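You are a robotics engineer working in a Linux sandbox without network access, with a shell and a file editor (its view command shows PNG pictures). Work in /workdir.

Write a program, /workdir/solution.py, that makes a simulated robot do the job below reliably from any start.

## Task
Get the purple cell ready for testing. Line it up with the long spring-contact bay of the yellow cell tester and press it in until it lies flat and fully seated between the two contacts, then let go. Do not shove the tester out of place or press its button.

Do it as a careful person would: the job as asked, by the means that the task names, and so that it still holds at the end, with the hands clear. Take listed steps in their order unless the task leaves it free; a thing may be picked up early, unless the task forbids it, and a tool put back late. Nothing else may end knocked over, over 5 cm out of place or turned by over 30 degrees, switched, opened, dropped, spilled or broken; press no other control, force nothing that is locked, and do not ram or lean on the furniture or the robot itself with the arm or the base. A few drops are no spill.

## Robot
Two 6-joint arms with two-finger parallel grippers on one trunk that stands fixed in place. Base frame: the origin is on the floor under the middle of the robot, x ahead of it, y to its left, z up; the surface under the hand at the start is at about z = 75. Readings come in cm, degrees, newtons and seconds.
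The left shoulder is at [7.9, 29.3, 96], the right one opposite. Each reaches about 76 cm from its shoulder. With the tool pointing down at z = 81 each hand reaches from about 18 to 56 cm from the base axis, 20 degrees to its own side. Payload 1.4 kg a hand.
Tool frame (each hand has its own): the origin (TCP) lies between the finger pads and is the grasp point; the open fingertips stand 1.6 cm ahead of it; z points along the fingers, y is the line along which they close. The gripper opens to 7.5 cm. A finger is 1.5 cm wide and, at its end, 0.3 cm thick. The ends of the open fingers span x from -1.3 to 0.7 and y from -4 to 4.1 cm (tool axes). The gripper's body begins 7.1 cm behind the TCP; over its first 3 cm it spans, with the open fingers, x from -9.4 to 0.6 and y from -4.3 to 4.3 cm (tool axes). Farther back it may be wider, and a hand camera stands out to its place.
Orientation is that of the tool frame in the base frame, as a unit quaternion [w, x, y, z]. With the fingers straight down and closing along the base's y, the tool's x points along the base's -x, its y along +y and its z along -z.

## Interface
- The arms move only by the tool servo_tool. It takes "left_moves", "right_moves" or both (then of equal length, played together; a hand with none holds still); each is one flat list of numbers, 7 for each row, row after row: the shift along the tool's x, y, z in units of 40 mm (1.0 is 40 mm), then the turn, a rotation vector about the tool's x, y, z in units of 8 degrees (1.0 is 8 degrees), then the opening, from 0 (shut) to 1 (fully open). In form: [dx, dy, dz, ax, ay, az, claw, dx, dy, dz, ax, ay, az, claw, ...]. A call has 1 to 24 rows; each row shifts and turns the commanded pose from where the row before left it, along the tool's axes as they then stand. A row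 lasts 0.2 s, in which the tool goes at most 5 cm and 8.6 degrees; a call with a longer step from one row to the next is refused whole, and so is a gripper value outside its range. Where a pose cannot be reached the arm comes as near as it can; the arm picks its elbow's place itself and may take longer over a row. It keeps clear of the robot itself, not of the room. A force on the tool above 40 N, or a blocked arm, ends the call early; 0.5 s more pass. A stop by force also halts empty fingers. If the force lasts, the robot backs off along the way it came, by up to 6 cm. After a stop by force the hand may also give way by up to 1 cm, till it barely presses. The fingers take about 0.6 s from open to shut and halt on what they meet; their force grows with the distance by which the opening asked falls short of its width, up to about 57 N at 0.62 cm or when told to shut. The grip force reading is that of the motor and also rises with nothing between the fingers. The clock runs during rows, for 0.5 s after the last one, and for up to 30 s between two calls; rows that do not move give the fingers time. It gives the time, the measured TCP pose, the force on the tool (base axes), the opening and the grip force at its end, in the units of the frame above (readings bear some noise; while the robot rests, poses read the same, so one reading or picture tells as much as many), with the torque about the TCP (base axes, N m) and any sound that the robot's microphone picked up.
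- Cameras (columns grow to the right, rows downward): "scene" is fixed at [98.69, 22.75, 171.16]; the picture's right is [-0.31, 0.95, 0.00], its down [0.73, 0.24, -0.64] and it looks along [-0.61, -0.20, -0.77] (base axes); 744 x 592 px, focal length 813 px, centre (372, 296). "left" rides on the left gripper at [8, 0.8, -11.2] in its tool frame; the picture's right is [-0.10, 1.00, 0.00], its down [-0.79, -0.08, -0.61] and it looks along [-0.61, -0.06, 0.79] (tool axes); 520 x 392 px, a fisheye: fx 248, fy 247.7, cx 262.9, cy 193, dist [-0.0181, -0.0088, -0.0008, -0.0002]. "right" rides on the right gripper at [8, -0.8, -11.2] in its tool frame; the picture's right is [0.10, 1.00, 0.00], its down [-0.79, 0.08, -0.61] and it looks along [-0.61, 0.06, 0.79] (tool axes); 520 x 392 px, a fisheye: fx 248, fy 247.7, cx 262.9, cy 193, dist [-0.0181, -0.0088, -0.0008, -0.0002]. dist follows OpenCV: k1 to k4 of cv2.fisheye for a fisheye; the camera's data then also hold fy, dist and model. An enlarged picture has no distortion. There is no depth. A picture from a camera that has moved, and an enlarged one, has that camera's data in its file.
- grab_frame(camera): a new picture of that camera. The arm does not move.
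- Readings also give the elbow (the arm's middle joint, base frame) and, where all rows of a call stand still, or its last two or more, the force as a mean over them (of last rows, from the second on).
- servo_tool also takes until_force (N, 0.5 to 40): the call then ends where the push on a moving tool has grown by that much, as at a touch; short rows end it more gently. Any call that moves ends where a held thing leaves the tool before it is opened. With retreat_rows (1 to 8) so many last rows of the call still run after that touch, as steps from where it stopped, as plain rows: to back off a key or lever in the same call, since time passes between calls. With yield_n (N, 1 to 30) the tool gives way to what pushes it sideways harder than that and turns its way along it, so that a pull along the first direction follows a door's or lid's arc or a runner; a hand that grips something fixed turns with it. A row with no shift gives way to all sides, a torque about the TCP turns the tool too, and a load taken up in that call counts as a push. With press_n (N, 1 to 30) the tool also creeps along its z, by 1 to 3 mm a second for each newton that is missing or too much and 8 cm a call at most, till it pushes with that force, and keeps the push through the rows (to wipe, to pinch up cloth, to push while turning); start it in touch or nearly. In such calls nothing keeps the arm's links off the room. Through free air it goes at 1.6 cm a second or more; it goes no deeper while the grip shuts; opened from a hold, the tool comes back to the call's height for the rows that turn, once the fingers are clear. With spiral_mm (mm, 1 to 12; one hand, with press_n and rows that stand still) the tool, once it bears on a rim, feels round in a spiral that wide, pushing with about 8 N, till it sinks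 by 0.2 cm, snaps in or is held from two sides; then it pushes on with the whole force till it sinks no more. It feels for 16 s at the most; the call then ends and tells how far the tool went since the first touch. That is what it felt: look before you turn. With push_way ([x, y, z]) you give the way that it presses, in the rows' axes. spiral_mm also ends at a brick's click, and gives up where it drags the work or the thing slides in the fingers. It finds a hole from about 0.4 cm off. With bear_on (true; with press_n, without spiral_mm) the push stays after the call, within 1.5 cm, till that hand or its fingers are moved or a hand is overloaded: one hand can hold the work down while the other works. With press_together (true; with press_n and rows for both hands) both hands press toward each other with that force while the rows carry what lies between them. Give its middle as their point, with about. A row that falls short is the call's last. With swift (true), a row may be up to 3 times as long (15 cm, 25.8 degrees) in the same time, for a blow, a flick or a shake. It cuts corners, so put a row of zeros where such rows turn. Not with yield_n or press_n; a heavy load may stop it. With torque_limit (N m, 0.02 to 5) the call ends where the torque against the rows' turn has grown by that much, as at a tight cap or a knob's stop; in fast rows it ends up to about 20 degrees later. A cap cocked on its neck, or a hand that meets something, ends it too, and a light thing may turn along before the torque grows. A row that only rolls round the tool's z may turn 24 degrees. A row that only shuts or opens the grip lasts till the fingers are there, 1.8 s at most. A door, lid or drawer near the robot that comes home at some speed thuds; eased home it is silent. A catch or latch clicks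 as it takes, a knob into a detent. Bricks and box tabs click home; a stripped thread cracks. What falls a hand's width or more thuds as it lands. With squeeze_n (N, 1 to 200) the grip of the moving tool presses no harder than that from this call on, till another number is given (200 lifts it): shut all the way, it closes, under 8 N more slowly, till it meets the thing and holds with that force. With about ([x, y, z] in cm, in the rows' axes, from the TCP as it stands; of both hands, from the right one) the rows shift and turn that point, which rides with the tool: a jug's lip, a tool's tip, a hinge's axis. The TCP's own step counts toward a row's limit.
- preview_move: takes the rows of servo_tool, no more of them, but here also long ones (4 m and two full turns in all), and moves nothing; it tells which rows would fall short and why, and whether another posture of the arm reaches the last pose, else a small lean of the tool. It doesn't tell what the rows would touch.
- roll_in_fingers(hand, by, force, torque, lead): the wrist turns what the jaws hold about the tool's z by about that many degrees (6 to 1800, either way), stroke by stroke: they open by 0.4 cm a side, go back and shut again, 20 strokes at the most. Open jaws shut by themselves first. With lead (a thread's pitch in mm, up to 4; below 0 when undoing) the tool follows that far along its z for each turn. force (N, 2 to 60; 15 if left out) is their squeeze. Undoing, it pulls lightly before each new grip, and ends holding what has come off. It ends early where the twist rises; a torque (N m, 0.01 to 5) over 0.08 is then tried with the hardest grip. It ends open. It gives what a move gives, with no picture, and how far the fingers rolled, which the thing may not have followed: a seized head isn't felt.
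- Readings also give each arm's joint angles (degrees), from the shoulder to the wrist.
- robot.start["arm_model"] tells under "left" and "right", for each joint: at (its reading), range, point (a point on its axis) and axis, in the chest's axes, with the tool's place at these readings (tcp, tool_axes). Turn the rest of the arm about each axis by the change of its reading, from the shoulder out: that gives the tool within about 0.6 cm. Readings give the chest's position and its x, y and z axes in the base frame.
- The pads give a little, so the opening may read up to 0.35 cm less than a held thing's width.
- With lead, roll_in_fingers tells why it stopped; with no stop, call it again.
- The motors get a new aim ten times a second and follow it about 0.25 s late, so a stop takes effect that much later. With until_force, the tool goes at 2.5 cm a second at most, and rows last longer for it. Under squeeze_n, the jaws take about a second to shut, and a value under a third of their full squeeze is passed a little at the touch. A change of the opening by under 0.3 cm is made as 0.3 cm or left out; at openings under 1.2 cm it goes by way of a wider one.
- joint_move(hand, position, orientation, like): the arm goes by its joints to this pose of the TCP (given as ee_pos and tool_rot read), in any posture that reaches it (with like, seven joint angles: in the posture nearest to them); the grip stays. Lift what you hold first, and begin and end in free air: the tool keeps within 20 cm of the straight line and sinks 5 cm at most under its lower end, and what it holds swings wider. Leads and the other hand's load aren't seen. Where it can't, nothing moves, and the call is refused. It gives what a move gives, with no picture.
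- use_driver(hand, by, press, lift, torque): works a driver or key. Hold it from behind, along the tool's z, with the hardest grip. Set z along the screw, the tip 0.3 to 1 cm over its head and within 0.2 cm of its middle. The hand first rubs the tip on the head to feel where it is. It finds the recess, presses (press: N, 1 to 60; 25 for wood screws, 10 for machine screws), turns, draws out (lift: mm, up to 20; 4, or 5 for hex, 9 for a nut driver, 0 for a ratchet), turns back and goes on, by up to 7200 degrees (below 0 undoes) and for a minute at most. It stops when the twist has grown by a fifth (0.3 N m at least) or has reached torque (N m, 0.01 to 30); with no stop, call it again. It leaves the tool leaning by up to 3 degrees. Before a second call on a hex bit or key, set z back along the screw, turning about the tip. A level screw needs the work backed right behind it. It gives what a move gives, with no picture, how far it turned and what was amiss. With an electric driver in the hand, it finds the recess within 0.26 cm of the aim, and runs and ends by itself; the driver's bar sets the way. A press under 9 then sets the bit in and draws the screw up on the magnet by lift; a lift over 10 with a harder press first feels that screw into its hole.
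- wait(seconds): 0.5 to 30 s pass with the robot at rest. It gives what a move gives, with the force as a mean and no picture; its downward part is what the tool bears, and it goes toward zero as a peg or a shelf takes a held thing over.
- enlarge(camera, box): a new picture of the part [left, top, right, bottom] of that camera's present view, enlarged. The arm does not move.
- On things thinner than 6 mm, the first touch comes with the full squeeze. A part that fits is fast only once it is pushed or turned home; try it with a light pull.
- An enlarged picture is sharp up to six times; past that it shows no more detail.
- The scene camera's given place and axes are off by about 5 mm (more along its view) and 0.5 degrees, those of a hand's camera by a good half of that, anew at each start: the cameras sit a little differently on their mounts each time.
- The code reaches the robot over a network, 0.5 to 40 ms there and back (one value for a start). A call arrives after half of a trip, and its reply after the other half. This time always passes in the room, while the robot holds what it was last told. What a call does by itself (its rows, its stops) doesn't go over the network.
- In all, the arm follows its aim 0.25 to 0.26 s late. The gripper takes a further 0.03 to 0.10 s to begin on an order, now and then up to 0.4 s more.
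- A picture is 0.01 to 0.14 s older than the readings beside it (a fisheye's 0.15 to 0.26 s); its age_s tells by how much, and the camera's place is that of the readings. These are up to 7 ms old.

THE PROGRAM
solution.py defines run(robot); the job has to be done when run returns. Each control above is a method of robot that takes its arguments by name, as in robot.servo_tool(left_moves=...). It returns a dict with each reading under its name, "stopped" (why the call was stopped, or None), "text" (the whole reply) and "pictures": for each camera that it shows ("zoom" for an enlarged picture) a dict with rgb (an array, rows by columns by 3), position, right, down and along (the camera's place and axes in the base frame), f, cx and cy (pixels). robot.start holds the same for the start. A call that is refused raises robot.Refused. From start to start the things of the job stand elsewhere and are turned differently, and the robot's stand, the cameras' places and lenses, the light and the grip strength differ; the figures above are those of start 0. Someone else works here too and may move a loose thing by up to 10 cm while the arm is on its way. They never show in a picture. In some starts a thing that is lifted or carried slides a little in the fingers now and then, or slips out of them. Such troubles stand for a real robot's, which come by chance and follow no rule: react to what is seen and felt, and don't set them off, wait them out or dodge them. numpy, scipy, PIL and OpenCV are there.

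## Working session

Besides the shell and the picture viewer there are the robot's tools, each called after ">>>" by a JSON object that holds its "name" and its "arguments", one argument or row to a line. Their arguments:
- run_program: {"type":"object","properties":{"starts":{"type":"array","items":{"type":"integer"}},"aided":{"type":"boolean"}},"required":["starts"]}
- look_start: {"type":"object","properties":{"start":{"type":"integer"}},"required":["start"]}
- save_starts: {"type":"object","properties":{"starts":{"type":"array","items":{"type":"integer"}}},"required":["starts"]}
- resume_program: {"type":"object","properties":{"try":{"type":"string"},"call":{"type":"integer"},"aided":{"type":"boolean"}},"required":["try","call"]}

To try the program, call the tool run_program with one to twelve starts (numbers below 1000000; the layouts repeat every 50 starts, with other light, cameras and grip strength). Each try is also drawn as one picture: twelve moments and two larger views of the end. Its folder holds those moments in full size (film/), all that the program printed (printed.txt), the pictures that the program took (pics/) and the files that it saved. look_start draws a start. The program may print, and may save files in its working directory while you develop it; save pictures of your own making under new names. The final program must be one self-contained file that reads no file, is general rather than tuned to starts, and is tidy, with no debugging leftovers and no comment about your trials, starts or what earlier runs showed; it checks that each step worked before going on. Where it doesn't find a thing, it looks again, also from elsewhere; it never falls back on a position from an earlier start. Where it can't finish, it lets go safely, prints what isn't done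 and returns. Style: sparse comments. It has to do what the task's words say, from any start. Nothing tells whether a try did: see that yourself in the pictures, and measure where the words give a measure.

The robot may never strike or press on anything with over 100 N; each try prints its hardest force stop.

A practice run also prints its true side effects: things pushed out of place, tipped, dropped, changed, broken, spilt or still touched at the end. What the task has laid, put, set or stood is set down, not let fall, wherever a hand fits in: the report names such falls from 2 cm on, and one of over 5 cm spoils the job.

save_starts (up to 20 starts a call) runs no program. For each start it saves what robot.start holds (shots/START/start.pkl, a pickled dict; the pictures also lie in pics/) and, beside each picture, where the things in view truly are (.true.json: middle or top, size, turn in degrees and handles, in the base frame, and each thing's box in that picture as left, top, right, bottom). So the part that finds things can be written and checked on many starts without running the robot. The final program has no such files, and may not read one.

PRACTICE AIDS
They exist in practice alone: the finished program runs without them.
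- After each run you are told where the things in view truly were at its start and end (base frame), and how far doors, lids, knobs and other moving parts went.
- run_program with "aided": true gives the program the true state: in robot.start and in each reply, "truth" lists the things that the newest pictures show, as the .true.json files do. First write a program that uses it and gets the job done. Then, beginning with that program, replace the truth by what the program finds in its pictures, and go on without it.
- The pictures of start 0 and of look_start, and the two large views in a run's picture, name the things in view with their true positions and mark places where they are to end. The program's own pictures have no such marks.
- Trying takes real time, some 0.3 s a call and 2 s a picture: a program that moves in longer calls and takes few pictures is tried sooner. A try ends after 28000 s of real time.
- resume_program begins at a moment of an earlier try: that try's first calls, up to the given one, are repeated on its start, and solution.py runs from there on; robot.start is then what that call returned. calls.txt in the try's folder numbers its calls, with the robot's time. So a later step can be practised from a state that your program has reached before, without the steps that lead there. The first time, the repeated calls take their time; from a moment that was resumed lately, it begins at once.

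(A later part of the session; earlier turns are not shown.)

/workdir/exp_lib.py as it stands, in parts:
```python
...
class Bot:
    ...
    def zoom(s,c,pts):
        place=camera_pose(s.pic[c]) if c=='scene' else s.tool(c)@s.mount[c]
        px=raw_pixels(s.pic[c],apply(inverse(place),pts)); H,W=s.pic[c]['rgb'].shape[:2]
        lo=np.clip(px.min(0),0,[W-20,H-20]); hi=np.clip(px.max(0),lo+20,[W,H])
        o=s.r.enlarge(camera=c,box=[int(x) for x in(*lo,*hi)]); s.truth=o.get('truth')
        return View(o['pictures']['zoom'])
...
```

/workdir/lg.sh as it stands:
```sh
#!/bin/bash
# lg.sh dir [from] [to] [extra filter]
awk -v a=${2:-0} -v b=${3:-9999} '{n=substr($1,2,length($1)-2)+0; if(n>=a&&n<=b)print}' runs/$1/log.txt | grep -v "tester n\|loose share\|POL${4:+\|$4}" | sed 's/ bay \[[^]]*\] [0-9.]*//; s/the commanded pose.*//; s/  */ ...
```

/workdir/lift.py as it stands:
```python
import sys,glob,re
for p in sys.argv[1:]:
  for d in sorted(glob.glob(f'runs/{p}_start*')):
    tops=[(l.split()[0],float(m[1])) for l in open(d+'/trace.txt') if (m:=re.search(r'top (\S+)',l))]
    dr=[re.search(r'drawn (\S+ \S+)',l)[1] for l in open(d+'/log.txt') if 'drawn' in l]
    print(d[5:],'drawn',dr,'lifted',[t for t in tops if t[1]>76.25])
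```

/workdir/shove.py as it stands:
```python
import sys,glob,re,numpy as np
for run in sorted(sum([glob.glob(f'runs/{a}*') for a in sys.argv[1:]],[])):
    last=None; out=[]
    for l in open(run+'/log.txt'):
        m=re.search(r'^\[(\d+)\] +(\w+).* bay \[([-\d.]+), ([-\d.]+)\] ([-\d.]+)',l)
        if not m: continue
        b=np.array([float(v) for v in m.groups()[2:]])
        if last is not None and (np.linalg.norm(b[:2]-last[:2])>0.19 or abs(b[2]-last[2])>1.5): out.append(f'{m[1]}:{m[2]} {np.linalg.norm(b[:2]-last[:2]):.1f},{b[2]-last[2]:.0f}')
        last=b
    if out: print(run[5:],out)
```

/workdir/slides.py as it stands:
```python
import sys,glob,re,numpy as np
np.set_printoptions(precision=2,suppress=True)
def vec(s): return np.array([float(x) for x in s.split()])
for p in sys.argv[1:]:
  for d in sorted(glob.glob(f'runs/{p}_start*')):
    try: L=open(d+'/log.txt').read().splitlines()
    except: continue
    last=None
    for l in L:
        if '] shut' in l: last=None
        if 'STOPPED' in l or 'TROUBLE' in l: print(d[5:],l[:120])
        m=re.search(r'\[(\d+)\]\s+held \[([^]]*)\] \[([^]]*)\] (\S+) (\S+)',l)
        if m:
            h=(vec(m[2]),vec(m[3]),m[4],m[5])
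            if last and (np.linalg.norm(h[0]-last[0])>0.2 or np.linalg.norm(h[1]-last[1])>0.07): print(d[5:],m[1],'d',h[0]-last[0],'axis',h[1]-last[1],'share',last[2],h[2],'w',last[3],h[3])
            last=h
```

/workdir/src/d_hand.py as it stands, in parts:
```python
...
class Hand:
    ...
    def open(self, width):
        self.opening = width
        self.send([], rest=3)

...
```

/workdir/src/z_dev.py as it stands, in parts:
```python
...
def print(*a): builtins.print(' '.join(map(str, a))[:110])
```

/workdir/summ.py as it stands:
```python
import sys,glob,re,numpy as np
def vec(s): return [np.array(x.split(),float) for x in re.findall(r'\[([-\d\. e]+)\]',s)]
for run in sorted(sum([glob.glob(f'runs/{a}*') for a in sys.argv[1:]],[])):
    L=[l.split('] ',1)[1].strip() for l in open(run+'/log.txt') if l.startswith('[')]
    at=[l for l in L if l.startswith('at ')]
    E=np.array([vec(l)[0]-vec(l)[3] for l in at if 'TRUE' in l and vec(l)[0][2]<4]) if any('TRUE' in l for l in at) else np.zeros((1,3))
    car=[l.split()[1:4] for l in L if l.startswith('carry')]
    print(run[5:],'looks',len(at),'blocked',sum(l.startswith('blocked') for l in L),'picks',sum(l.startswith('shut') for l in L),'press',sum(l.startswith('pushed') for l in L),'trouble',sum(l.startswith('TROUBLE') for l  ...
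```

>>> {"name": "run_program", "arguments": {
  "starts": [85,52,63,71,74,58,81,57],
  "aided": true
}}

```text
start 85: the program ran to its end; ended at 72 s after 61 calls; force stops 0; side effects: none; picture: runs/033_start85/film.png
truly, at the start (base frame, cm): lithium cell middle [41.4, -5.2, 75.7], turned 53.0 degrees; tester bay top [55.9, 7.7, 76.2], turned 45.0 degrees; right pad reverse key middle [45.5, -22.1, 77.5], slid to -0.0 (shut 0.0, open 0.2); lithium cell middle [46.5, -18.6, 75.9], turned -129.0 degrees; right pad outer key middle [45.7, -24.0, 77.5], slid to -0.0 (shut 0.0, open 0.2); right pad inner key middle [47.3, -22.1, 77.5], slid to -0.0 (shut 0.0, open 0.2); remote control lid middle [48.1, -19.8, 77.0], turned to -0.0 degrees (shut 0.0, open 125.0); left pad reverse key middle [49.7, -17.0, 77.5], slid to -0.0 (shut 0.0, open 0.2); left pad inner key middle [49.7, -18.9, 77.5], slid to -0.0 (shut 0.0, open 0.2); right pad forward key middle [47.6, -24.0, 77.5], slid to -0.0 (shut 0.0, open 0.2); remote control middle [48.2, -20.0, 76.0], turned -129.0 degrees; left pad outer key middle [51.6, -16.8, 77.5], slid to -0.0 (shut 0.0, open 0.2); left pad forward key middle [51.7, -18.7, 77.5], slid to -0.0 (shut 0.0, open 0.2); near gear motor flag middle [43.9, -29.2, 75.5], turned to 0.0 degrees (shut 0.0, open 360.0); near small motor flag middle [46.6, -27.8, 75.8], turned to -0.0 degrees (shut 0.0, open 360.0); near small motor middle [47.0, -28.1, 75.8], turned 53.0 degrees
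truly, at the end (base frame, cm): lithium cell middle [55.7, 7.9, 76.9], turned 45.0 degrees; tester bay top [55.7, 7.9, 76.2], turned 44.0 degrees; test button middle [55.4, 11.1, 76.5], slid to -0.0 (shut 0.0, open 0.2); cell tester middle [53.9, 9.8, 76.2], turned 44.0 degrees; craft stick middle [65.4, -3.9, 75.1], turned -132.0 degrees; lithium cell middle [29.0, -38.2, 76.1], turned -134.0 degrees; craft stick middle [67.8, -2.5, 75.1], turned -125.0 degrees; craft stick middle [71.1, 1.9, 75.1], turned -127.0 degrees; craft stick middle [70.2, -1.0, 75.1], turned -132.0 degrees; cell tray middle [30.8, -39.9, 75.7], turned -135.0 degrees; spare motor middle [19.4, -42.1, 75.8], turned -75.0 degrees; solder coil middle [21.2, -48.1, 75.4], turned -135.0 degrees; left pad outer key middle [51.6, -16.8, 77.5], slid to -0.0 (shut 0.0, open 0.2); left pad reverse key middle [49.7, -17.0, 77.5], slid to -0.0 (shut 0.0, open 0.2); brass tip cleaner middle [29.0, -52.3, 76.1], turned -135.0 degrees; spare motor middle [12.7, -49.5, 75.8], turned -155.0 degrees
truly, parts that move: right pad reverse key slides from 0 (shut) to 2 (open) mm: -0 at the start, -0 to -0 on the way, -0 at the end; right pad outer key slides from 0 (shut) to 2 (open) mm: -0 at the start, -0 to -0 on the way, -0 at the end; right pad inner key slides from 0 (shut) to 2 (open) mm: -0 at the start, -0 to -0 on the way, -0 at the end; remote control lid turns from 0 (shut) to 125 (open) degrees: -0 at the start, -0 to -0 on the way, -0 at the end; left pad reverse key slides from 0 (shut) to 2 (open) mm: -0 at the start, -0 to -0 on the way, -0 at the end; left pad inner key slides from 0 (shut) to 2 (open) mm: -0 at the start, -0 to -0 on the way, -0 at the end; right pad forward key slides from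 0 (shut) to 2 (open) mm: -0 at the start, -0 to -0 on the way, -0 at the end; left pad outer key slides from 0 (shut) to 2 (open) mm: -0 at the start, -0 to -0 on the way, -0 at the end
The cell is seated in the tester.
TRUE [0.  0.  1.9] yaw 45.0 bay [55.7, 7.9] 44.0 top 76.2

start 52: the program ran to its end; ended at 148 s after 124 calls; force stops 0; side effects: none; picture: runs/033_start52/film.png
truly, at the start (base frame, cm): lithium cell middle [40.0, -6.3, 75.7], turned -102.0 degrees; tester bay top [55.9, 7.7, 76.2], turned 45.0 degrees; right pad reverse key middle [45.5, -22.2, 77.5], slid to -0.0 (shut 0.0, open 0.2); right pad outer key middle [45.7, -24.0, 77.5], slid to -0.0 (shut 0.0, open 0.2); right pad inner key middle [47.3, -22.1, 77.5], slid to -0.0 (shut 0.0, open 0.2); lithium cell middle [46.5, -18.6, 75.9], turned -129.0 degrees; remote control lid middle [48.1, -19.8, 77.0], turned to -0.0 degrees (shut 0.0, open 125.0); left pad reverse key middle [49.7, -17.0, 77.5], slid to -0.0 (shut 0.0, open 0.2); right pad forward key middle [47.6, -24.0, 77.5], slid to -0.0 (shut 0.0, open 0.2); left pad inner key middle [49.7, -18.9, 77.5], slid to -0.0 (shut 0.0, open 0.2); remote control middle [48.2, -20.0, 76.0], turned -129.0 degrees; left pad outer key middle [51.6, -16.8, 77.5], slid to -0.0 (shut 0.0, open 0.2); left pad forward key middle [51.7, -18.8, 77.5], slid to -0.0 (shut 0.0, open 0.2); near gear motor flag middle [43.9, -29.2, 75.5], turned to 0.0 degrees (shut 0.0, open 360.0); near small motor flag middle [46.6, -27.8, 75.8], turned to -0.0 degrees (shut 0.0, open 360.0); near small motor middle [47.0, -28.1, 75.8], turned 53.0 degrees
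truly, at the end (base frame, cm): lithium cell middle [55.8, 7.9, 76.9], turned 45.0 degrees; tester bay top [55.9, 7.9, 76.2], turned 45.0 degrees; test button middle [55.5, 11.1, 76.5], slid to -0.0 (shut 0.0, open 0.2); cell tester middle [54.0, 9.8, 76.2], turned 45.0 degrees; craft stick middle [65.4, -3.9, 75.1], turned -132.0 degrees; craft stick middle [67.8, -2.5, 75.1], turned -125.0 degrees; lithium cell middle [29.0, -38.2, 76.1], turned -134.0 degrees; craft stick middle [71.1, 1.8, 75.1], turned -127.0 degrees; craft stick middle [70.2, -1.1, 75.1], turned -132.0 degrees; cell tray middle [30.8, -40.0, 75.7], turned -135.0 degrees; spare motor middle [19.4, -42.1, 75.8], turned -75.0 degrees; solder coil middle [21.2, -48.1, 75.4], turned -135.0 degrees; left pad outer key middle [51.6, -16.8, 77.5], slid to -0.0 (shut 0.0, open 0.2); left pad reverse key middle [49.7, -17.0, 77.5], slid to -0.0 (shut 0.0, open 0.2); brass tip cleaner middle [29.0, -52.3, 76.1], turned -135.0 degrees; left pad forward key middle [51.7, -18.8, 77.5], slid to -0.0 (shut 0.0, open 0.2)
truly, parts that move: right pad reverse key slides from 0 (shut) to 2 (open) mm: -0 at the start, -0 to -0 on the way, -0 at the end; right pad outer key slides from 0 (shut) to 2 (open) mm: -0 at the start, -0 to -0 on the way, -0 at the end; right pad inner key slides from 0 (shut) to 2 (open) mm: -0 at the start, -0 to -0 on the way, -0 at the end; remote control lid turns from 0 (shut) to 125 (open) degrees: -0 at the start, -0 to -0 on the way, -0 at the end; left pad reverse key slides from 0 (shut) to 2 (open) mm: -0 at the start, -0 to -0 on the way, -0 at the end; right pad forward key slides from 0 (shut) to 2 (open) mm: -0 at the start, -0 to -0 on the way, -0 at the end; left pad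 inner key slides from 0 (shut) to 2 (open) mm: -0 at the start, -0 to -0 on the way, -0 at the end; left pad outer key slides from 0 (shut) to 2 (open) mm: -0 at the start, -0 to -0 on the way, -0 at the end
TROUBLE the cell is not where it was
The cell is seated in the tester.
TRUE [-0.07  0.07  1.9 ] yaw 45.0 bay [55.9, 7.9] 45.0 top 76.2

start 63: the program ran to its end; ended at 122 s after 123 calls; force stops 0; side effects: none; picture: runs/033_start63/film.png
truly, at the start (base frame, cm): lithium cell middle [43.4, -0.7, 75.7], turned 129.0 degrees; tester bay top [55.9, 7.7, 76.2], turned 45.0 degrees; right pad reverse key middle [45.5, -22.2, 77.5], slid to -0.0 (shut 0.0, open 0.2); lithium cell middle [46.5, -18.6, 75.9], turned -129.0 degrees; right pad outer key middle [45.7, -24.0, 77.5], slid to -0.0 (shut 0.0, open 0.2); left pad reverse key middle [49.7, -17.0, 77.5], slid to -0.0 (shut 0.0, open 0.2); right pad inner key middle [47.3, -22.1, 77.5], slid to -0.0 (shut 0.0, open 0.2); remote control lid middle [48.1, -19.8, 77.0], turned to -0.0 degrees (shut 0.0, open 125.0); left pad inner key middle [49.7, -18.9, 77.5], slid to -0.0 (shut 0.0, open 0.2); right pad forward key middle [47.6, -24.0, 77.5], slid to -0.0 (shut 0.0, open 0.2); remote control middle [48.2, -20.0, 76.0], turned -129.0 degrees; left pad outer key middle [51.6, -16.8, 77.5], slid to -0.0 (shut 0.0, open 0.2); left pad forward key middle [51.7, -18.8, 77.5], slid to -0.0 (shut 0.0, open 0.2); test button middle [55.6, 10.9, 76.5], slid to -0.0 (shut 0.0, open 0.2); cell tester middle [54.1, 9.5, 76.2], turned 45.0 degrees; near small motor middle [47.0, -28.1, 75.8], turned 53.0 degrees
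truly, at the end (base frame, cm): lithium cell middle [55.8, 7.9, 76.9], turned 45.0 degrees; tester bay top [55.8, 7.9, 76.2], turned 45.0 degrees; test button middle [55.5, 11.1, 76.5], slid to -0.0 (shut 0.0, open 0.2); cell tester middle [54.0, 9.7, 76.2], turned 45.0 degrees; craft stick offcut middle [69.1, 9.0, 75.1], turned -35.0 degrees; craft stick middle [65.4, -3.9, 75.1], turned -132.0 degrees; craft stick middle [67.8, -2.5, 75.1], turned -125.0 degrees; lithium cell middle [29.0, -38.2, 76.1], turned -134.0 degrees; craft stick middle [71.1, 1.8, 75.1], turned -127.0 degrees; craft stick middle [70.2, -1.1, 75.1], turned -132.0 degrees; cell tray middle [30.8, -40.0, 75.7], turned -135.0 degrees; spare motor middle [19.4, -42.1, 75.8], turned -75.0 degrees; solder coil middle [21.2, -48.1, 75.4], turned -135.0 degrees; left pad outer key middle [51.6, -16.8, 77.5], slid to -0.0 (shut 0.0, open 0.2); left pad reverse key middle [49.7, -17.0, 77.5], slid to -0.0 (shut 0.0, open 0.2); brass tip cleaner middle [29.0, -52.3, 76.1], turned -135.0 degrees
truly, parts that move: right pad reverse key slides from 0 (shut) to 2 (open) mm: -0 at the start, -0 to -0 on the way, -0 at the end; right pad outer key slides from 0 (shut) to 2 (open) mm: -0 at the start, -0 to -0 on the way, -0 at the end; left pad reverse key slides from 0 (shut) to 2 (open) mm: -0 at the start, -0 to -0 on the way, -0 at the end; right pad inner key slides from 0 (shut) to 2 (open) mm: -0 at the start, -0 to -0 on the way, -0 at the end; remote control lid turns from 0 (shut) to 125 (open) degrees: -0 at the start, -0 to -0 on the way, -0 at the end; left pad inner key slides from 0 (shut) to 2 (open) mm: -0 at the start, -0 to -0 on the way, -0 at the end; right pad forward key slides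 from 0 (shut) to 2 (open) mm: -0 at the start, -0 to -0 on the way, -0 at the end; left pad outer key slides from 0 (shut) to 2 (open) mm: -0 at the start, -0 to -0 on the way, -0 at the end
The cell is seated in the tester.
TRUE [0.  0.  1.9] yaw 45.0 bay [55.8, 7.9] 45.0 top 76.2

start 71: the program ran to its end; ended at 104 s after 95 calls; force stops 0; side effects: none; picture: runs/033_start71/film.png
truly, at the start (base frame, cm): lithium cell middle [46.0, 1.2, 75.7], turned -72.0 degrees; tester bay top [55.9, 7.7, 76.2], turned 45.0 degrees; lithium cell middle [46.5, -18.6, 75.9], turned -129.0 degrees; right pad reverse key middle [45.5, -22.1, 77.5], slid to -0.0 (shut 0.0, open 0.2); remote control lid middle [48.1, -19.8, 77.0], turned to -0.0 degrees (shut 0.0, open 125.0); right pad inner key middle [47.3, -22.1, 77.5], slid to -0.0 (shut 0.0, open 0.2); right pad outer key middle [45.7, -24.0, 77.5], slid to -0.0 (shut 0.0, open 0.2); remote control middle [48.2, -20.0, 76.0], turned -129.0 degrees; right pad forward key middle [47.6, -24.0, 77.5], slid to -0.0 (shut 0.0, open 0.2); near small motor middle [47.0, -28.1, 75.8], turned 53.0 degrees; near gear motor middle [46.0, -29.9, 75.5], turned 71.0 degrees; cell tester middle [54.1, 9.6, 76.2], turned 45.0 degrees; far small motor middle [54.5, -26.8, 75.8], turned 49.0 degrees; test button middle [55.6, 10.9, 76.5], slid to -0.0 (shut 0.0, open 0.2); far gear motor middle [54.0, -28.8, 75.5], turned 41.0 degrees; lithium cell middle [29.0, -38.2, 76.1], turned -134.0 degrees
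truly, at the end (base frame, cm): lithium cell middle [55.9, 7.7, 76.9], turned 45.0 degrees; tester bay top [55.9, 7.6, 76.2], turned 44.0 degrees; test button middle [55.6, 10.8, 76.5], slid to -0.0 (shut 0.0, open 0.2); cell tester middle [54.1, 9.5, 76.2], turned 44.0 degrees; craft stick offcut middle [69.1, 9.0, 75.1], turned -35.0 degrees; lithium cell middle [29.0, -38.2, 76.1], turned -134.0 degrees; craft stick middle [65.4, -3.9, 75.1], turned -132.0 degrees; cell tray middle [30.8, -39.9, 75.7], turned -135.0 degrees; spare motor middle [19.4, -42.1, 75.8], turned -75.0 degrees; craft stick middle [67.8, -2.5, 75.1], turned -125.0 degrees; craft stick middle [71.1, 1.9, 75.1], turned -127.0 degrees; craft stick middle [70.2, -1.0, 75.1], turned -132.0 degrees; solder coil middle [21.2, -48.1, 75.4], turned -135.0 degrees; brass tip cleaner middle [29.0, -52.3, 76.1], turned -135.0 degrees; spare motor middle [12.7, -49.5, 75.8], turned -155.0 degrees; near gear motor middle [46.0, -29.9, 75.5], turned 71.0 degrees
truly, parts that move: right pad reverse key slides from 0 (shut) to 2 (open) mm: -0 at the start, -0 to -0 on the way, -0 at the end; remote control lid turns from 0 (shut) to 125 (open) degrees: -0 at the start, -0 to -0 on the way, -0 at the end; right pad inner key slides from 0 (shut) to 2 (open) mm: -0 at the start, -0 to -0 on the way, -0 at the end; right pad outer key slides from 0 (shut) to 2 (open) mm: -0 at the start, -0 to -0 on the way, -0 at the end; right pad forward key slides from 0 (shut) to 2 (open) mm: -0 at the start, -0 to -0 on the way, -0 at the end; test button slides from 0 (shut) to 2 (open) mm: -0 at the start, -0 to -0 on the way, -0 at the end; spare motor shaft turns from 0 (shut) to 360 (open) degrees: -0 at the start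, -0 to -0 on the way, -0 at the end
The cell is seated in the tester.
TRUE [0.07 0.07 1.9 ] yaw 45.0 bay [55.9, 7.6] 44.0 top 76.2

start 74: the program ran to its end; ended at 72 s after 62 calls; force stops 0; side effects: none; picture: runs/033_start74/film.png
truly, at the start (base frame, cm): lithium cell middle [47.1, -3.1, 75.7], turned 11.0 degrees; tester bay top [55.9, 7.7, 76.2], turned 45.0 degrees; right pad reverse key middle [45.5, -22.2, 77.5], slid to -0.0 (shut 0.0, open 0.2); right pad outer key middle [45.7, -24.0, 77.5], slid to -0.0 (shut 0.0, open 0.2); right pad inner key middle [47.3, -22.1, 77.5], slid to -0.0 (shut 0.0, open 0.2); lithium cell middle [46.5, -18.6, 75.9], turned -129.0 degrees; remote control lid middle [48.1, -19.8, 77.0], turned to -0.0 degrees (shut 0.0, open 125.0); left pad reverse key middle [49.7, -17.0, 77.5], slid to -0.0 (shut 0.0, open 0.2); right pad forward key middle [47.6, -24.0, 77.5], slid to -0.0 (shut 0.0, open 0.2); left pad inner key middle [49.7, -18.9, 77.5], slid to -0.0 (shut 0.0, open 0.2); remote control middle [48.2, -20.0, 76.0], turned -129.0 degrees; left pad outer key middle [51.6, -16.8, 77.5], slid to -0.0 (shut 0.0, open 0.2); left pad forward key middle [51.7, -18.8, 77.5], slid to -0.0 (shut 0.0, open 0.2); near gear motor flag middle [43.9, -29.2, 75.5], turned to 0.0 degrees (shut 0.0, open 360.0); near small motor flag middle [46.6, -27.8, 75.8], turned to -0.0 degrees (shut 0.0, open 360.0); near small motor middle [47.0, -28.1, 75.8], turned 53.0 degrees
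truly, at the end (base frame, cm): lithium cell middle [55.9, 7.7, 76.9], turned 45.0 degrees; tester bay top [55.9, 7.7, 76.2], turned 45.0 degrees; test button middle [55.6, 10.9, 76.5], slid to -0.0 (shut 0.0, open 0.2); cell tester middle [54.1, 9.5, 76.2], turned 45.0 degrees; lithium cell middle [29.0, -38.2, 76.1], turned -134.0 degrees; craft stick middle [65.4, -3.9, 75.1], turned -132.0 degrees; cell tray middle [30.8, -40.0, 75.7], turned -135.0 degrees; spare motor middle [19.4, -42.1, 75.8], turned -75.0 degrees; craft stick middle [71.1, 1.8, 75.1], turned -127.0 degrees; craft stick middle [70.2, -1.1, 75.1], turned -132.0 degrees; solder coil middle [21.2, -48.1, 75.4], turned -135.0 degrees; left pad outer key middle [51.6, -16.8, 77.5], slid to -0.0 (shut 0.0, open 0.2); brass tip cleaner middle [29.0, -52.3, 76.1], turned -135.0 degrees; left pad reverse key middle [49.7, -17.0, 77.5], slid to -0.0 (shut 0.0, open 0.2); spare motor middle [12.7, -49.5, 75.8], turned -155.0 degrees; near gear motor flag middle [43.9, -29.2, 75.5], turned to 0.0 degrees (shut 0.0, open 360.0)
truly, parts that move: right pad reverse key slides from 0 (shut) to 2 (open) mm: -0 at the start, -0 to -0 on the way, -0 at the end; right pad outer key slides from 0 (shut) to 2 (open) mm: -0 at the start, -0 to -0 on the way, -0 at the end; right pad inner key slides from 0 (shut) to 2 (open) mm: -0 at the start, -0 to -0 on the way, -0 at the end; remote control lid turns from 0 (shut) to 125 (open) degrees: -0 at the start, -0 to -0 on the way, -0 at the end; left pad reverse key slides from 0 (shut) to 2 (open) mm: -0 at the start, -0 to -0 on the way, -0 at the end; right pad forward key slides from 0 (shut) to 2 (open) mm: -0 at the start, -0 to -0 on the way, -0 at the end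; left pad inner key slides from 0 (shut) to 2 (open) mm: -0 at the start, -0 to -0 on the way, -0 at the end; left pad outer key slides from 0 (shut) to 2 (open) mm: -0 at the start, -0 to -0 on the way, -0 at the end
The cell is seated in the tester.
TRUE [0.  0.  1.9] yaw 45.0 bay [55.9, 7.7] 45.0 top 76.2

start 58: the program ran to its end; ended at 95 s after 83 calls; force stops 0; side effects: none; picture: runs/033_start58/film.png
truly, at the start (base frame, cm): lithium cell middle [41.7, -9.3, 75.7], turned 62.0 degrees; tester bay top [55.9, 0.6, 76.2], turned 45.0 degrees; lithium cell middle [46.5, -25.7, 75.9], turned -129.0 degrees; left pad reverse key middle [49.7, -24.1, 77.5], slid to -0.0 (shut 0.0, open 0.2); right pad reverse key middle [45.5, -29.2, 77.5], slid to -0.0 (shut 0.0, open 0.2); remote control lid middle [48.1, -26.9, 77.0], turned to -0.0 degrees (shut 0.0, open 125.0); left pad inner key middle [49.7, -26.0, 77.5], slid to -0.0 (shut 0.0, open 0.2); right pad inner key middle [47.3, -29.2, 77.5], slid to -0.0 (shut 0.0, open 0.2); right pad outer key middle [45.7, -31.1, 77.5], slid to -0.0 (shut 0.0, open 0.2); left pad outer key middle [51.6, -23.9, 77.5], slid to -0.0 (shut 0.0, open 0.2); remote control middle [48.2, -27.1, 76.0], turned -129.0 degrees; left pad forward key middle [51.7, -25.8, 77.5], slid to -0.0 (shut 0.0, open 0.2); right pad forward key middle [47.6, -31.0, 77.5], slid to -0.0 (shut 0.0, open 0.2); cell tester middle [54.1, 2.5, 76.2], turned 45.0 degrees; test button middle [55.6, 3.8, 76.5], slid to -0.0 (shut 0.0, open 0.2); near small motor middle [47.0, -35.2, 75.8], turned 53.0 degrees
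truly, at the end (base frame, cm): lithium cell middle [55.8, 0.8, 76.9], turned 44.0 degrees; tester bay top [55.8, 0.8, 76.2], turned 46.0 degrees; test button middle [55.4, 4.0, 76.5], slid to -0.0 (shut 0.0, open 0.2); cell tester middle [53.9, 2.6, 76.2], turned 46.0 degrees; craft stick offcut middle [69.1, 1.9, 75.1], turned -35.0 degrees; craft stick middle [65.4, -11.0, 75.1], turned -132.0 degrees; craft stick middle [67.8, -9.5, 75.1], turned -125.0 degrees; craft stick middle [71.1, -5.2, 75.1], turned -127.0 degrees; craft stick middle [70.2, -8.1, 75.1], turned -132.0 degrees; lithium cell middle [29.0, -45.3, 76.1], turned -134.0 degrees; cell tray middle [30.8, -47.0, 75.7], turned -135.0 degrees; spare motor middle [19.4, -49.2, 75.8], turned -75.0 degrees; left pad outer key middle [51.6, -23.9, 77.5], slid to -0.0 (shut 0.0, open 0.2); left pad reverse key middle [49.7, -24.1, 77.5], slid to -0.0 (shut 0.0, open 0.2); right pad outer key middle [45.7, -31.1, 77.5], slid to -0.0 (shut 0.0, open 0.2); right pad reverse key middle [45.5, -29.2, 77.5], slid to -0.0 (shut 0.0, open 0.2)
truly, parts that move: left pad reverse key slides from 0 (shut) to 2 (open) mm: -0 at the start, -0 to -0 on the way, -0 at the end; right pad reverse key slides from 0 (shut) to 2 (open) mm: -0 at the start, -0 to -0 on the way, -0 at the end; remote control lid turns from 0 (shut) to 125 (open) degrees: -0 at the start, -0 to -0 on the way, -0 at the end; left pad inner key slides from 0 (shut) to 2 (open) mm: -0 at the start, -0 to -0 on the way, -0 at the end; right pad inner key slides from 0 (shut) to 2 (open) mm: -0 at the start, -0 to -0 on the way, -0 at the end; right pad outer key slides from 0 (shut) to 2 (open) mm: -0 at the start, -0 to -0 on the way, -0 at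 the end; left pad outer key slides from 0 (shut) to 2 (open) mm: -0 at the start, -0 to -0 on the way, -0 at the end; left pad forward key slides from 0 (shut) to 2 (open) mm: -0 at the start, -0 to -0 on the way, -0 at the end
The cell is seated in the tester.
TRUE [0.  0.  1.9] yaw 44.0 bay [55.8, 0.8] 46.0 top 76.2

start 81: the program ran to its end; ended at 104 s after 90 calls; force stops 0; side effects: none; picture: runs/033_start81/film.png
truly, at the start (base frame, cm): lithium cell middle [43.4, -11.6, 75.7], turned 33.0 degrees; tester bay top [59.5, 4.2, 76.2], turned 45.0 degrees; right pad reverse key middle [49.0, -25.7, 77.5], slid to -0.0 (shut 0.0, open 0.2); right pad outer key middle [49.2, -27.5, 77.5], slid to -0.0 (shut 0.0, open 0.2); lithium cell middle [50.0, -22.1, 75.9], turned -129.0 degrees; right pad inner key middle [50.8, -25.7, 77.5], slid to -0.0 (shut 0.0, open 0.2); remote control lid middle [51.6, -23.4, 77.0], turned to -0.0 degrees (shut 0.0, open 125.0); left pad reverse key middle [53.2, -20.6, 77.5], slid to -0.0 (shut 0.0, open 0.2); right pad forward key middle [51.1, -27.5, 77.5], slid to -0.0 (shut 0.0, open 0.2); left pad inner key middle [53.3, -22.4, 77.5], slid to -0.0 (shut 0.0, open 0.2); remote control middle [51.7, -23.5, 76.0], turned -129.0 degrees; left pad outer key middle [55.2, -20.4, 77.5], slid to -0.0 (shut 0.0, open 0.2); lithium cell middle [32.6, -41.8, 76.1], turned -134.0 degrees; left pad forward key middle [55.2, -22.3, 77.5], slid to -0.0 (shut 0.0, open 0.2); near small motor middle [50.5, -31.7, 75.8], turned 53.0 degrees; near gear motor middle [49.6, -33.5, 75.5], turned 71.0 degrees
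truly, at the end (base frame, cm): lithium cell middle [59.5, 4.2, 76.9], turned 45.0 degrees; tester bay top [59.5, 4.2, 76.2], turned 46.0 degrees; test button middle [59.1, 7.3, 76.5], slid to -0.0 (shut 0.0, open 0.2); cell tester middle [57.6, 6.0, 76.2], turned 46.0 degrees; craft stick middle [68.9, -7.4, 75.1], turned -132.0 degrees; craft stick middle [71.3, -6.0, 75.1], turned -125.0 degrees; craft stick middle [74.7, -1.7, 75.1], turned -127.0 degrees; lithium cell middle [32.6, -41.8, 76.1], turned -134.0 degrees; craft stick middle [73.8, -4.6, 75.1], turned -132.0 degrees; spare motor middle [22.9, -45.6, 75.8], turned -75.0 degrees; cell tray middle [34.3, -43.5, 75.7], turned -135.0 degrees; solder coil middle [24.7, -51.6, 75.4], turned -135.0 degrees; left pad outer key middle [55.2, -20.4, 77.5], slid to -0.0 (shut 0.0, open 0.2); left pad reverse key middle [53.2, -20.6, 77.5], slid to -0.0 (shut 0.0, open 0.2); spare motor middle [16.2, -53.0, 75.8], turned -155.0 degrees; cardboard plate middle [84.1, 6.4, 75.1], turned -131.0 degrees
truly, parts that move: right pad reverse key slides from 0 (shut) to 2 (open) mm: -0 at the start, -0 to -0 on the way, -0 at the end; right pad outer key slides from 0 (shut) to 2 (open) mm: -0 at the start, -0 to -0 on the way, -0 at the end; right pad inner key slides from 0 (shut) to 2 (open) mm: -0 at the start, -0 to -0 on the way, -0 at the end; remote control lid turns from 0 (shut) to 125 (open) degrees: -0 at the start, -0 to -0 on the way, -0 at the end; left pad reverse key slides from 0 (shut) to 2 (open) mm: -0 at the start, -0 to -0 on the way, -0 at the end; right pad forward key slides from 0 (shut) to 2 (open) mm: -0 at the start, -0 to -0 on the way, -0 at the end; left pad inner key slides from 0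 (shut) to 2 (open) mm: -0 at the start, -0 to -0 on the way, -0 at the end; left pad outer key slides from 0 (shut) to 2 (open) mm: -0 at the start, -0 to -0 on the way, -0 at the end
TROUBLE the cell is not where it was
The cell is seated in the tester.
TRUE [0.  0.  1.9] yaw 45.0 bay [59.5, 4.2] 46.0 top 76.2

start 57: the program ran to its end; ended at 100 s after 97 calls; force stops 0; side effects: none; picture: runs/033_start57/film.png
truly, at the start (base frame, cm): lithium cell middle [41.3, -5.1, 75.7], turned 136.0 degrees; tester bay top [52.4, 4.2, 76.2], turned 45.0 degrees; left pad reverse key middle [46.1, -20.6, 77.5], slid to -0.0 (shut 0.0, open 0.2); right pad reverse key middle [41.9, -25.7, 77.5], slid to -0.0 (shut 0.0, open 0.2); lithium cell middle [43.0, -22.1, 75.9], turned -129.0 degrees; remote control lid middle [44.6, -23.4, 77.0], turned to -0.0 degrees (shut 0.0, open 125.0); left pad inner key middle [46.2, -22.4, 77.5], slid to -0.0 (shut 0.0, open 0.2); right pad inner key middle [43.8, -25.7, 77.5], slid to -0.0 (shut 0.0, open 0.2); left pad outer key middle [48.1, -20.4, 77.5], slid to -0.0 (shut 0.0, open 0.2); right pad outer key middle [42.1, -27.5, 77.5], slid to -0.0 (shut 0.0, open 0.2); left pad forward key middle [48.2, -22.3, 77.5], slid to -0.0 (shut 0.0, open 0.2); right pad forward key middle [44.0, -27.5, 77.5], slid to -0.0 (shut 0.0, open 0.2); remote control middle [44.6, -23.5, 76.0], turned -129.0 degrees; near small motor middle [43.4, -31.7, 75.8], turned 53.0 degrees; near gear motor middle [42.5, -33.5, 75.5], turned 71.0 degrees; far small motor middle [51.0, -30.3, 75.8], turned 49.0 degrees
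truly, at the end (base frame, cm): lithium cell middle [52.5, 4.1, 76.9], turned 46.0 degrees; tester bay top [52.5, 4.2, 76.2], turned 45.0 degrees; test button middle [52.1, 7.4, 76.5], slid to -0.0 (shut 0.0, open 0.2); cell tester middle [50.6, 6.0, 76.2], turned 45.0 degrees; craft stick offcut middle [65.5, 5.4, 75.1], turned -35.0 degrees; craft stick middle [61.9, -7.4, 75.1], turned -132.0 degrees; craft stick middle [64.3, -6.0, 75.1], turned -125.0 degrees; craft stick middle [67.6, -1.7, 75.1], turned -127.0 degrees; lithium cell middle [25.5, -41.8, 76.1], turned -134.0 degrees; craft stick middle [66.7, -4.6, 75.1], turned -132.0 degrees; cell tray middle [27.2, -43.5, 75.7], turned -135.0 degrees; spare motor middle [15.9, -45.6, 75.8], turned -75.0 degrees; near gear motor middle [42.5, -33.5, 75.5], turned 71.0 degrees; left pad reverse key middle [46.1, -20.6, 77.5], slid to -0.0 (shut 0.0, open 0.2); near small motor middle [43.4, -31.7, 75.8], turned 53.0 degrees; solder coil middle [17.7, -51.6, 75.4], turned -135.0 degrees
truly, parts that move: left pad reverse key slides from 0 (shut) to 2 (open) mm: -0 at the start, -0 to -0 on the way, -0 at the end; right pad reverse key slides from 0 (shut) to 2 (open) mm: -0 at the start, -0 to -0 on the way, -0 at the end; remote control lid turns from 0 (shut) to 125 (open) degrees: -0 at the start, -0 to -0 on the way, -0 at the end; left pad inner key slides from 0 (shut) to 2 (open) mm: -0 at the start, -0 to -0 on the way, -0 at the end; right pad inner key slides from 0 (shut) to 2 (open) mm: -0 at the start, -0 to -0 on the way, -0 at the end; left pad outer key slides from 0 (shut) to 2 (open) mm: -0 at the start, -0 to -0 on the way, -0 at the end; right pad outer key slides from 0 (shut) to 2 (open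) mm: -0 at the start, -0 to -0 on the way, -0 at the end; left pad forward key slides from 0 (shut) to 2 (open) mm: -0 at the start, -0 to -0 on the way, -0 at the end
The cell is seated in the tester.
TRUE [-0.07 -0.07  1.9 ] yaw 46.0 bay [52.5, 4.2] 45.0 top 76.2
```

```bash
cd /workdir; python summ.py 033; python shove.py 033; python lift.py 033; python rel.py 033; python slides.py 033
```

```text
033_start52 looks 18 blocked 1 picks 1 press 1 trouble 1 err [ 0.08 -0.02 -0.11] grip [-1, 12, -12] minshare 0.53
033_start57 looks 23 blocked 2 picks 1 press 1 trouble 0 err [ 0.    0.02 -0.07] grip [1, -8, -12] minshare 0.42
033_start58 looks 15 blocked 1 picks 1 press 1 trouble 0 err [0.   0.01 0.06] grip [1, -20, -6] minshare 0.51
033_start63 looks 33 blocked 3 picks 1 press 1 trouble 0 err [-0.16 -0.02 -0.22] grip [1, -12, -6] minshare 0.34
033_start71 looks 23 blocked 1 picks 1 press 1 trouble 0 err [ 0.1  -0.04 -0.14] grip [-1, 12, -7] minshare 0.57
033_start74 looks 6 blocked 0 picks 1 press 1 trouble 0 err [ 0.04  0.01 -0.07] grip [-1, 12, -12] minshare 0.47
033_start81 looks 8 blocked 0 picks 1 press 1 trouble 1 err [ 0.07 -0.03 -0.04] grip [1, -20, -6] minshare 0.49
033_start85 looks 7 blocked 0 picks 1 press 1 trouble 0 err [ 0.01  0.03 -0.05] grip [-1, 20, -6] minshare 0.47
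033_start52 ['105:drawn 0.3,-1']
033_start58 ['66:drawn 0.4,0']
033_start63 ['103:drawn 0.2,0']
033_start85 ['42:drawn 0.3,-1']
033_start52 drawn ['2.13 0.74'] lifted []
033_start57 drawn ['1.87 0.76'] lifted []
033_start58 drawn ['2.18 0.24'] lifted []
033_start63 drawn ['1.93 0.53'] lifted []
033_start71 drawn ['1.74 0.65'] lifted []
033_start74 drawn ['2.04 0.76'] lifted []
033_start81 drawn ['2.28 0.62'] lifted []
033_start85 drawn ['1.92 0.66'] lifted []
033_start52  pickroll  -8 roll  12 pitch -11 heldz 1.22 prev 2.49 sighted 2.41 true 2.5 y -0.07 after 2.5 moved 0.3 -1
033_start57  pickroll   0 roll  -8 pitch -11 heldz 1.51 prev 2.59 sighted 2.40 true 2.4 y 0.00 after 2.4 moved 0.0 0
033_start58  pickroll  -8 roll -20 pitch  -5 heldz 0.68 prev 2.81 sighted 2.49 true 2.4 y 0.05 after 2.4 moved 0.3 0
033_start63  pickroll  -4 roll -12 pitch  -6 heldz 1.60 prev 2.49 sighted 2.41 true 2.6 y -0.18 after 2.5 moved 0.2 0
033_start71  pickroll   0 roll  12 pitch  -6 heldz 1.59 prev 2.54 sighted 2.30 true 2.4 y -0.03 after 2.4 moved 0.0 0
033_start74  pickroll   8 roll  12 pitch -12 heldz 1.25 prev 2.72 sighted 2.35 true 2.5 y 0.00 after 2.5 moved 0.0 0
033_start81  pickroll  -8 roll -20 pitch  -6 heldz 1.15 prev 2.95 sighted 2.60 true 2.6 y -0.18 after 2.5 moved 0.1 0
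033_start85  pickroll   4 roll  20 pitch  -5 heldz 1.14 prev 2.69 sighted 2.42 true 2.5 y 0.03 after 2.5 moved 0.3 -1
033_start52 [26] TROUBLE the cell is not where it was TRUE [-27.65  -2.05   0.7 ] yaw -102.0 bay [55.9, 7.7] 45.0 top 76.2
033_start58 [78] STOPPED stopped in row 7 (left hand): the held thing left the tool; the commanded pose is now the measured one None
033_start63 37 d [-0.02  0.   -0.19] axis [-0.01  0.01 -0.08] share 0.65 0.34 w 1.29 1.29
033_start63 [118] STOPPED stopped in row 11 (left hand): the held thing left the tool; the commanded pose is now the measured one No
033_start81 [12] TROUBLE the cell is not where it was TRUE [-26.38   4.03   0.7 ] yaw 32.0 bay [59.5, 4.2] 45.0 top 76.2
```

```bash
cd /workdir; ./lg.sh 033_start58 60 70 held; awk '{n=substr($1,2,length($1)-2)+0; if(n>=60&&n<=68)print}' runs/033_start58/trace.txt | sed 's/  */ /g; s/q \[[^]]*\]//' | cut -c1-200; echo; ./lg.sh 033_start52 0 32 | cut -c1-130; echo; grep blocked runs/033_start63/log.txt; grep "\] at" runs/033_start63/log.txt | sed 's/  */ /g; s/\] \[[^]]*\] lead \[[^]]*\]/]/; s/yaw.*top [0-9.]*//' | cut -c1-90
```

```text
[61] at [0.08 0.05 2.49] [ 0. -0.87 0.41] lead [ 0.02 0.77 -0.14 -0.53 0.03 0.03] 1.21 TRUE [0. 0. 2.4] yaw 45.0 top 76.2 sink
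[66] drawn 2.18 0.24 [-0.23 0.34 0.42] TRUE [0. 0. 2.4] yaw 45.0 top 76.2
[70] free [-0.08 -0.02 2.4 ] [ 1. -0. -0.02] 0.87
[70] cell [55.51 -0.18 78.03] [ 0.73 0.68 -0.08] 5.6
[70] on tester [-0.06 -0.02 2.37] [ 1. -0.01 -0.05] 0.95 TRUE [0. 0. 2.4] yaw 44.0 top 76.2
[60] l t 64.7 aim [55.86 0.4 78.21] gap [ 0.04 -0.04 -0.59] [0.07 0.08 0.02]  F [-5.1, 3.0, 0.6] w 1.29 TRUE [0. 0. 2.4] yaw 45.0 bay [55.9, 0.6] 45.0 top 76.2
[62] l t 65.9 aim [55.82 0.44 78.8 ] gap [ 0. -0.01 -0.04] [-0.04 0.1 -0.02]  F [-2.2, 1.3, 0.0] w 1.29 TRUE [0. 0. 2.4] yaw 45.0 bay [55.9, 0.6] 45.0 top 76.2
[63] l t 67.3 aim [55.82 0.44 78.8 ] gap [-0.18 0.14 -0.25] [ 0.21 0.46 -0. ]  F [-2.2, 2.2, -0.3] w 2.1 TRUE [0. 0. 2.4] yaw 45.0 bay [55.9, 0.7] 45.0 top 76.2
[65] l t 68.6 aim [55.91 0.62 80.58] gap [ 0.13 -0.01 1.1 ] [-0.39 -0.77 -0.01]  F [4.2, -3.1, -3.5] w 2.1 TRUE [0. 0. 2.4] yaw 45.0 bay [55.7, 0.9] 45.0 top 76.2
[67] l t 70.3 aim [55.84 0.97 81.91] gap [0.08 0.22 0.75] [-0.12 -0.43 -0.08]  F [4.4, -3.0, -1.9] w 2.1 TRUE [0. 0. 2.4] yaw 44.0 bay [55.7, 0.8] 45.0 top 76.2
[68] l t 71.7 aim [55.84 0.97 81.91] gap [0.06 0.13 0.74] [-0.12 -0.43 -0.08]  F [6.3, -3.4, -1.0] w 3.5 TRUE [0. 0. 2.4] yaw 44.0 bay [55.7, 0.8] 45.0 top 76.2

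[2] tester [55.44 8.13 75. ] [ 0.7 0.71 -0. ]
[3] cell [39.63 -6.03 75.97] [-0.18 -0.98 0.02] 2.3
[3] plan left -1 0 -6 None
[7] cell [39.72 -7.94 76.24] [-0.19 -0.98 0.07] 2.3
[7] plan left -1 0 -12 None
[9] cell [39.83 -7.85 76.24] [-0.18 -0.98 0.07] 3.6
[13] cell [ 37.71 -14.73 76.53] [-0.19 -0.98 0.05] 1.6
[16] plan right 1 0 -6 (array([ 31.71, -10.73, 75.7 ]), array([-0.7 , -0.71, -0. ]))
[19] cell [ 38.09 -13.47 75.78] [-0.22 -0.98 0.02] 2.7
[21] cell [ 38.02 -13.22 75.92] [-0.22 -0.97 0.02] 4.9
[26] TROUBLE the cell is not where it was TRUE [-27.65 -2.05 0.7 ] yaw -102.0 top 76.2
[29] tester [55.44 8.13 75. ] [0.7 0.71 0. ]
[30] cell [ 37.61 -13.05 76.05] [-0.2 -0.98 0. ] 6.5
[30] plan left -1 -8 -12 None

[43] blocked [ 0.05 -0.07  2.78] 0.006630034823618804 [-0.07  0.   -0.12]
[62] blocked [-0.01 -0.12  2.78] 0.0022331434580862984 [-0.11  0.   -0.18]
[77] blocked [-0.08 -0.07  2.65] 0.05154057882682999 [-0.16  0.   -0.22]
[31] at [-0.42 0.39 4.3 ] -0.71 TRUE [-0.28 0.42 4.5 ]  None
[33] at [0.19 0.04 3.6 ] 1.16 TRUE [0.35 0.07 3.9 ]  near
[35] at [ 0.03 -0.02 3.58] -0.31 TRUE [ 0.21 -0.07 3.9 ]  shift
[37] at [0.03 0.03 3.05] 1.45 TRUE [0.21 0.07 3.2 ]  sink
[39] at [ 0.07 -0.07 2.79] 1.82 TRUE [ 0.21 -0.07 3. ]  sink
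[41] at [ 0.07 -0.07 2.81] 2.64 TRUE [ 0.21 -0.07 3. ]  sink
[43] at [ 0.05 -0.07 2.78] 3.2 TRUE [ 0.21 -0.07 3. ]  sink
[46] at [0.03 0.09 3.17] -1.86 TRUE [0.21 0.07 3.4 ]  raise
[48] at [-0.17 0.09 3.09] -1.44 TRUE [-0. 0.14 3.3 ]  shift
[50] at [-0.14 0.19 2.92] -0.69 TRUE [0.07 0.21 3.2 ]  shift
[52] at [-0.07 0.02 3.13] -0.81 TRUE [0.07 0.07 3.3 ]  shift
[54] at [ 0.01 -0.17 2.93] 1.09 TRUE [ 0.14 -0.14 3.1 ]  sink
[56] at [ 0. -0.2 3.14] 0.0 TRUE [ 0.21 -0.21 3.4 ]  shift
[58] at [-0.03 -0.11 2.76] 2.45 TRUE [ 0.14 -0.14 3. ]  sink
[60] at [-0.03 -0.11 2.76] 2.73 TRUE [ 0.14 -0.14 3. ]  sink
[62] at [-0.01 -0.12 2.78] 2.9 TRUE [ 0.07 -0.07 3. ]  sink
[65] at [-0.09 -0.02 3.18] -1.68 TRUE [0. 0. 3.4]  raise
[67] at [-0.05 -0.07 2.76] 1.68 TRUE [0. 0. 3.]  sink
[69] at [-0.05 -0.06 2.74] 1.44 TRUE [0. 0. 2.9]  shift
[71] at [-0.05 -0.06 2.75] 0.49 TRUE [0. 0. 2.9]  shift
[73] at [-0.1 -0.07 2.63] 3.48 TRUE [0. 0. 2.9]  sink
[75] at [-0.08 -0.07 2.67] 3.15 TRUE [0. 0. 2.9]  sink
[77] at [-0.08 -0.07 2.65] 3.68 TRUE [0. 0. 2.8]  sink
[80] at [-0.12 0.06 3.16] -1.66 TRUE [-0. 0.14 3.4 ]  raise
[82] at [-0.3 0. 3.24] -1.5 TRUE [-0.14 0. 3.5 ]  near
[84] at [-0.23 -0.02 3.28] -1.29 TRUE [-0.07 -0.07 3.5 ]  shift
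[86] at [-0.23 0.05 3.35] -0.99 TRUE [-0.07 0.07 3.5 ]  shift
[88] at [-0.02 -0.02 3.29] -0.25 TRUE [ 0.14 -0. 3.5 ]  shift
[90] at [-0.11 -0.03 3.26] -0.68 TRUE [ 0.07 -0.07 3.5 ]  shift
[92] at [-0.13 -0.04 3.27] -0.71 TRUE [ 0.07 -0.07 3.5 ]  shift
[94] at [-0.18 0.19 2.82] 0.48 TRUE [-0. 0.14 3. ]  sink
[96] at [-0.14 0.11 2.49] 0.69 TRUE [-0.07 0.07 2.7 ]  sink
[98] at [-0.09 -0.18 2.41] 1.08 TRUE [ 0. -0.14 2.6 ]  sink
```

```bash
cd /workdir; awk '{n=substr($1,2,length($1)-2)+0; if(n>=19&&n<=27)print}' runs/033_start52/log.txt | cut -c1-100; awk '{n=substr($1,2,length($1)-2)+0; if(n>=5&&n<=13)print}' runs/033_start81/log.txt | cut -c1-100; ls runs/033_start52/pics/*zoom.png | head -14 | xargs -n1 basename | tr '\n' ' '; sed -n 19,28p runs/033_start52/calls.txt | tr '\n' ';'; python - <<'E'
from PIL import Image
import glob
fs=sorted(glob.glob('/workdir/runs/033_start52/pics/*zoom.png'))[7:13]
print(fs)
S=Image.new('RGB',(1200,800))
for k,f in enumerate(fs):
    i=Image.open(f).convert('RGB'); i.thumbnail((400,400)); S.paste(i,((k%3)*400,(k//3)*400))
S.save('/workdir/pics/m.png')
E
```

```text
[19]   loose share 0.89
[19]   POL true groove 1.52 text 0.03
[19] cell [ 38.09 -13.47  75.78] [-0.22 -0.98  0.02] 2.7
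[21]   loose share 0.9
[21]   POL true groove 2.02 text 0.97
[21] cell [ 38.02 -13.22  75.92] [-0.22 -0.97  0.02] 4.9
[26] TROUBLE the cell is not where it was TRUE [-27.65  -2.05   0.7 ] yaw -102.0 bay [55.9, 7.7] 45.
[9]   loose share 0.95
[9]   POL true groove 1.21 text 0.50
[9] cell [ 43.36 -12.15  75.91] [ 0.83  0.57 -0.01] 3.6
[12] TROUBLE the cell is not where it was TRUE [-26.38   4.03   0.7 ] yaw 32.0 bay [59.5, 4.2] 45.0 
001_zoom.png 002_zoom.png 003_zoom.png 008_zoom.png 011_zoom.png 013_zoom.png 014_zoom.png 015_zoom.png 019_zoom.png 023_zoom.png 025_zoom.png 030_zoom.png 031_zoom.png 033_zoom.png 19 27.4 s enlarge;20 30.5 s servo_tool;21 30.5 s enlarge;22 32.0 s servo_tool;23 32.9 s servo_tool;24 33.7 s servo_tool;25 33.7 s enlarge;26 33.8 s enlarge;27 36.7 s servo_tool;28 36.8 s enlarge;['/workdir/runs/033_start52/pics/015_zoom.png', '/workdir/runs/033_start52/pics/019_zoom.png', '/workdir/runs/033_start52/pics/023_zoom.png', '/workdir/runs/033_start52/pics/025_zoom.png', '/workdir/runs/033_start52/pics/030_zoom.png', '/workdir/runs/033_start52/pics/031_zoom.png']
```

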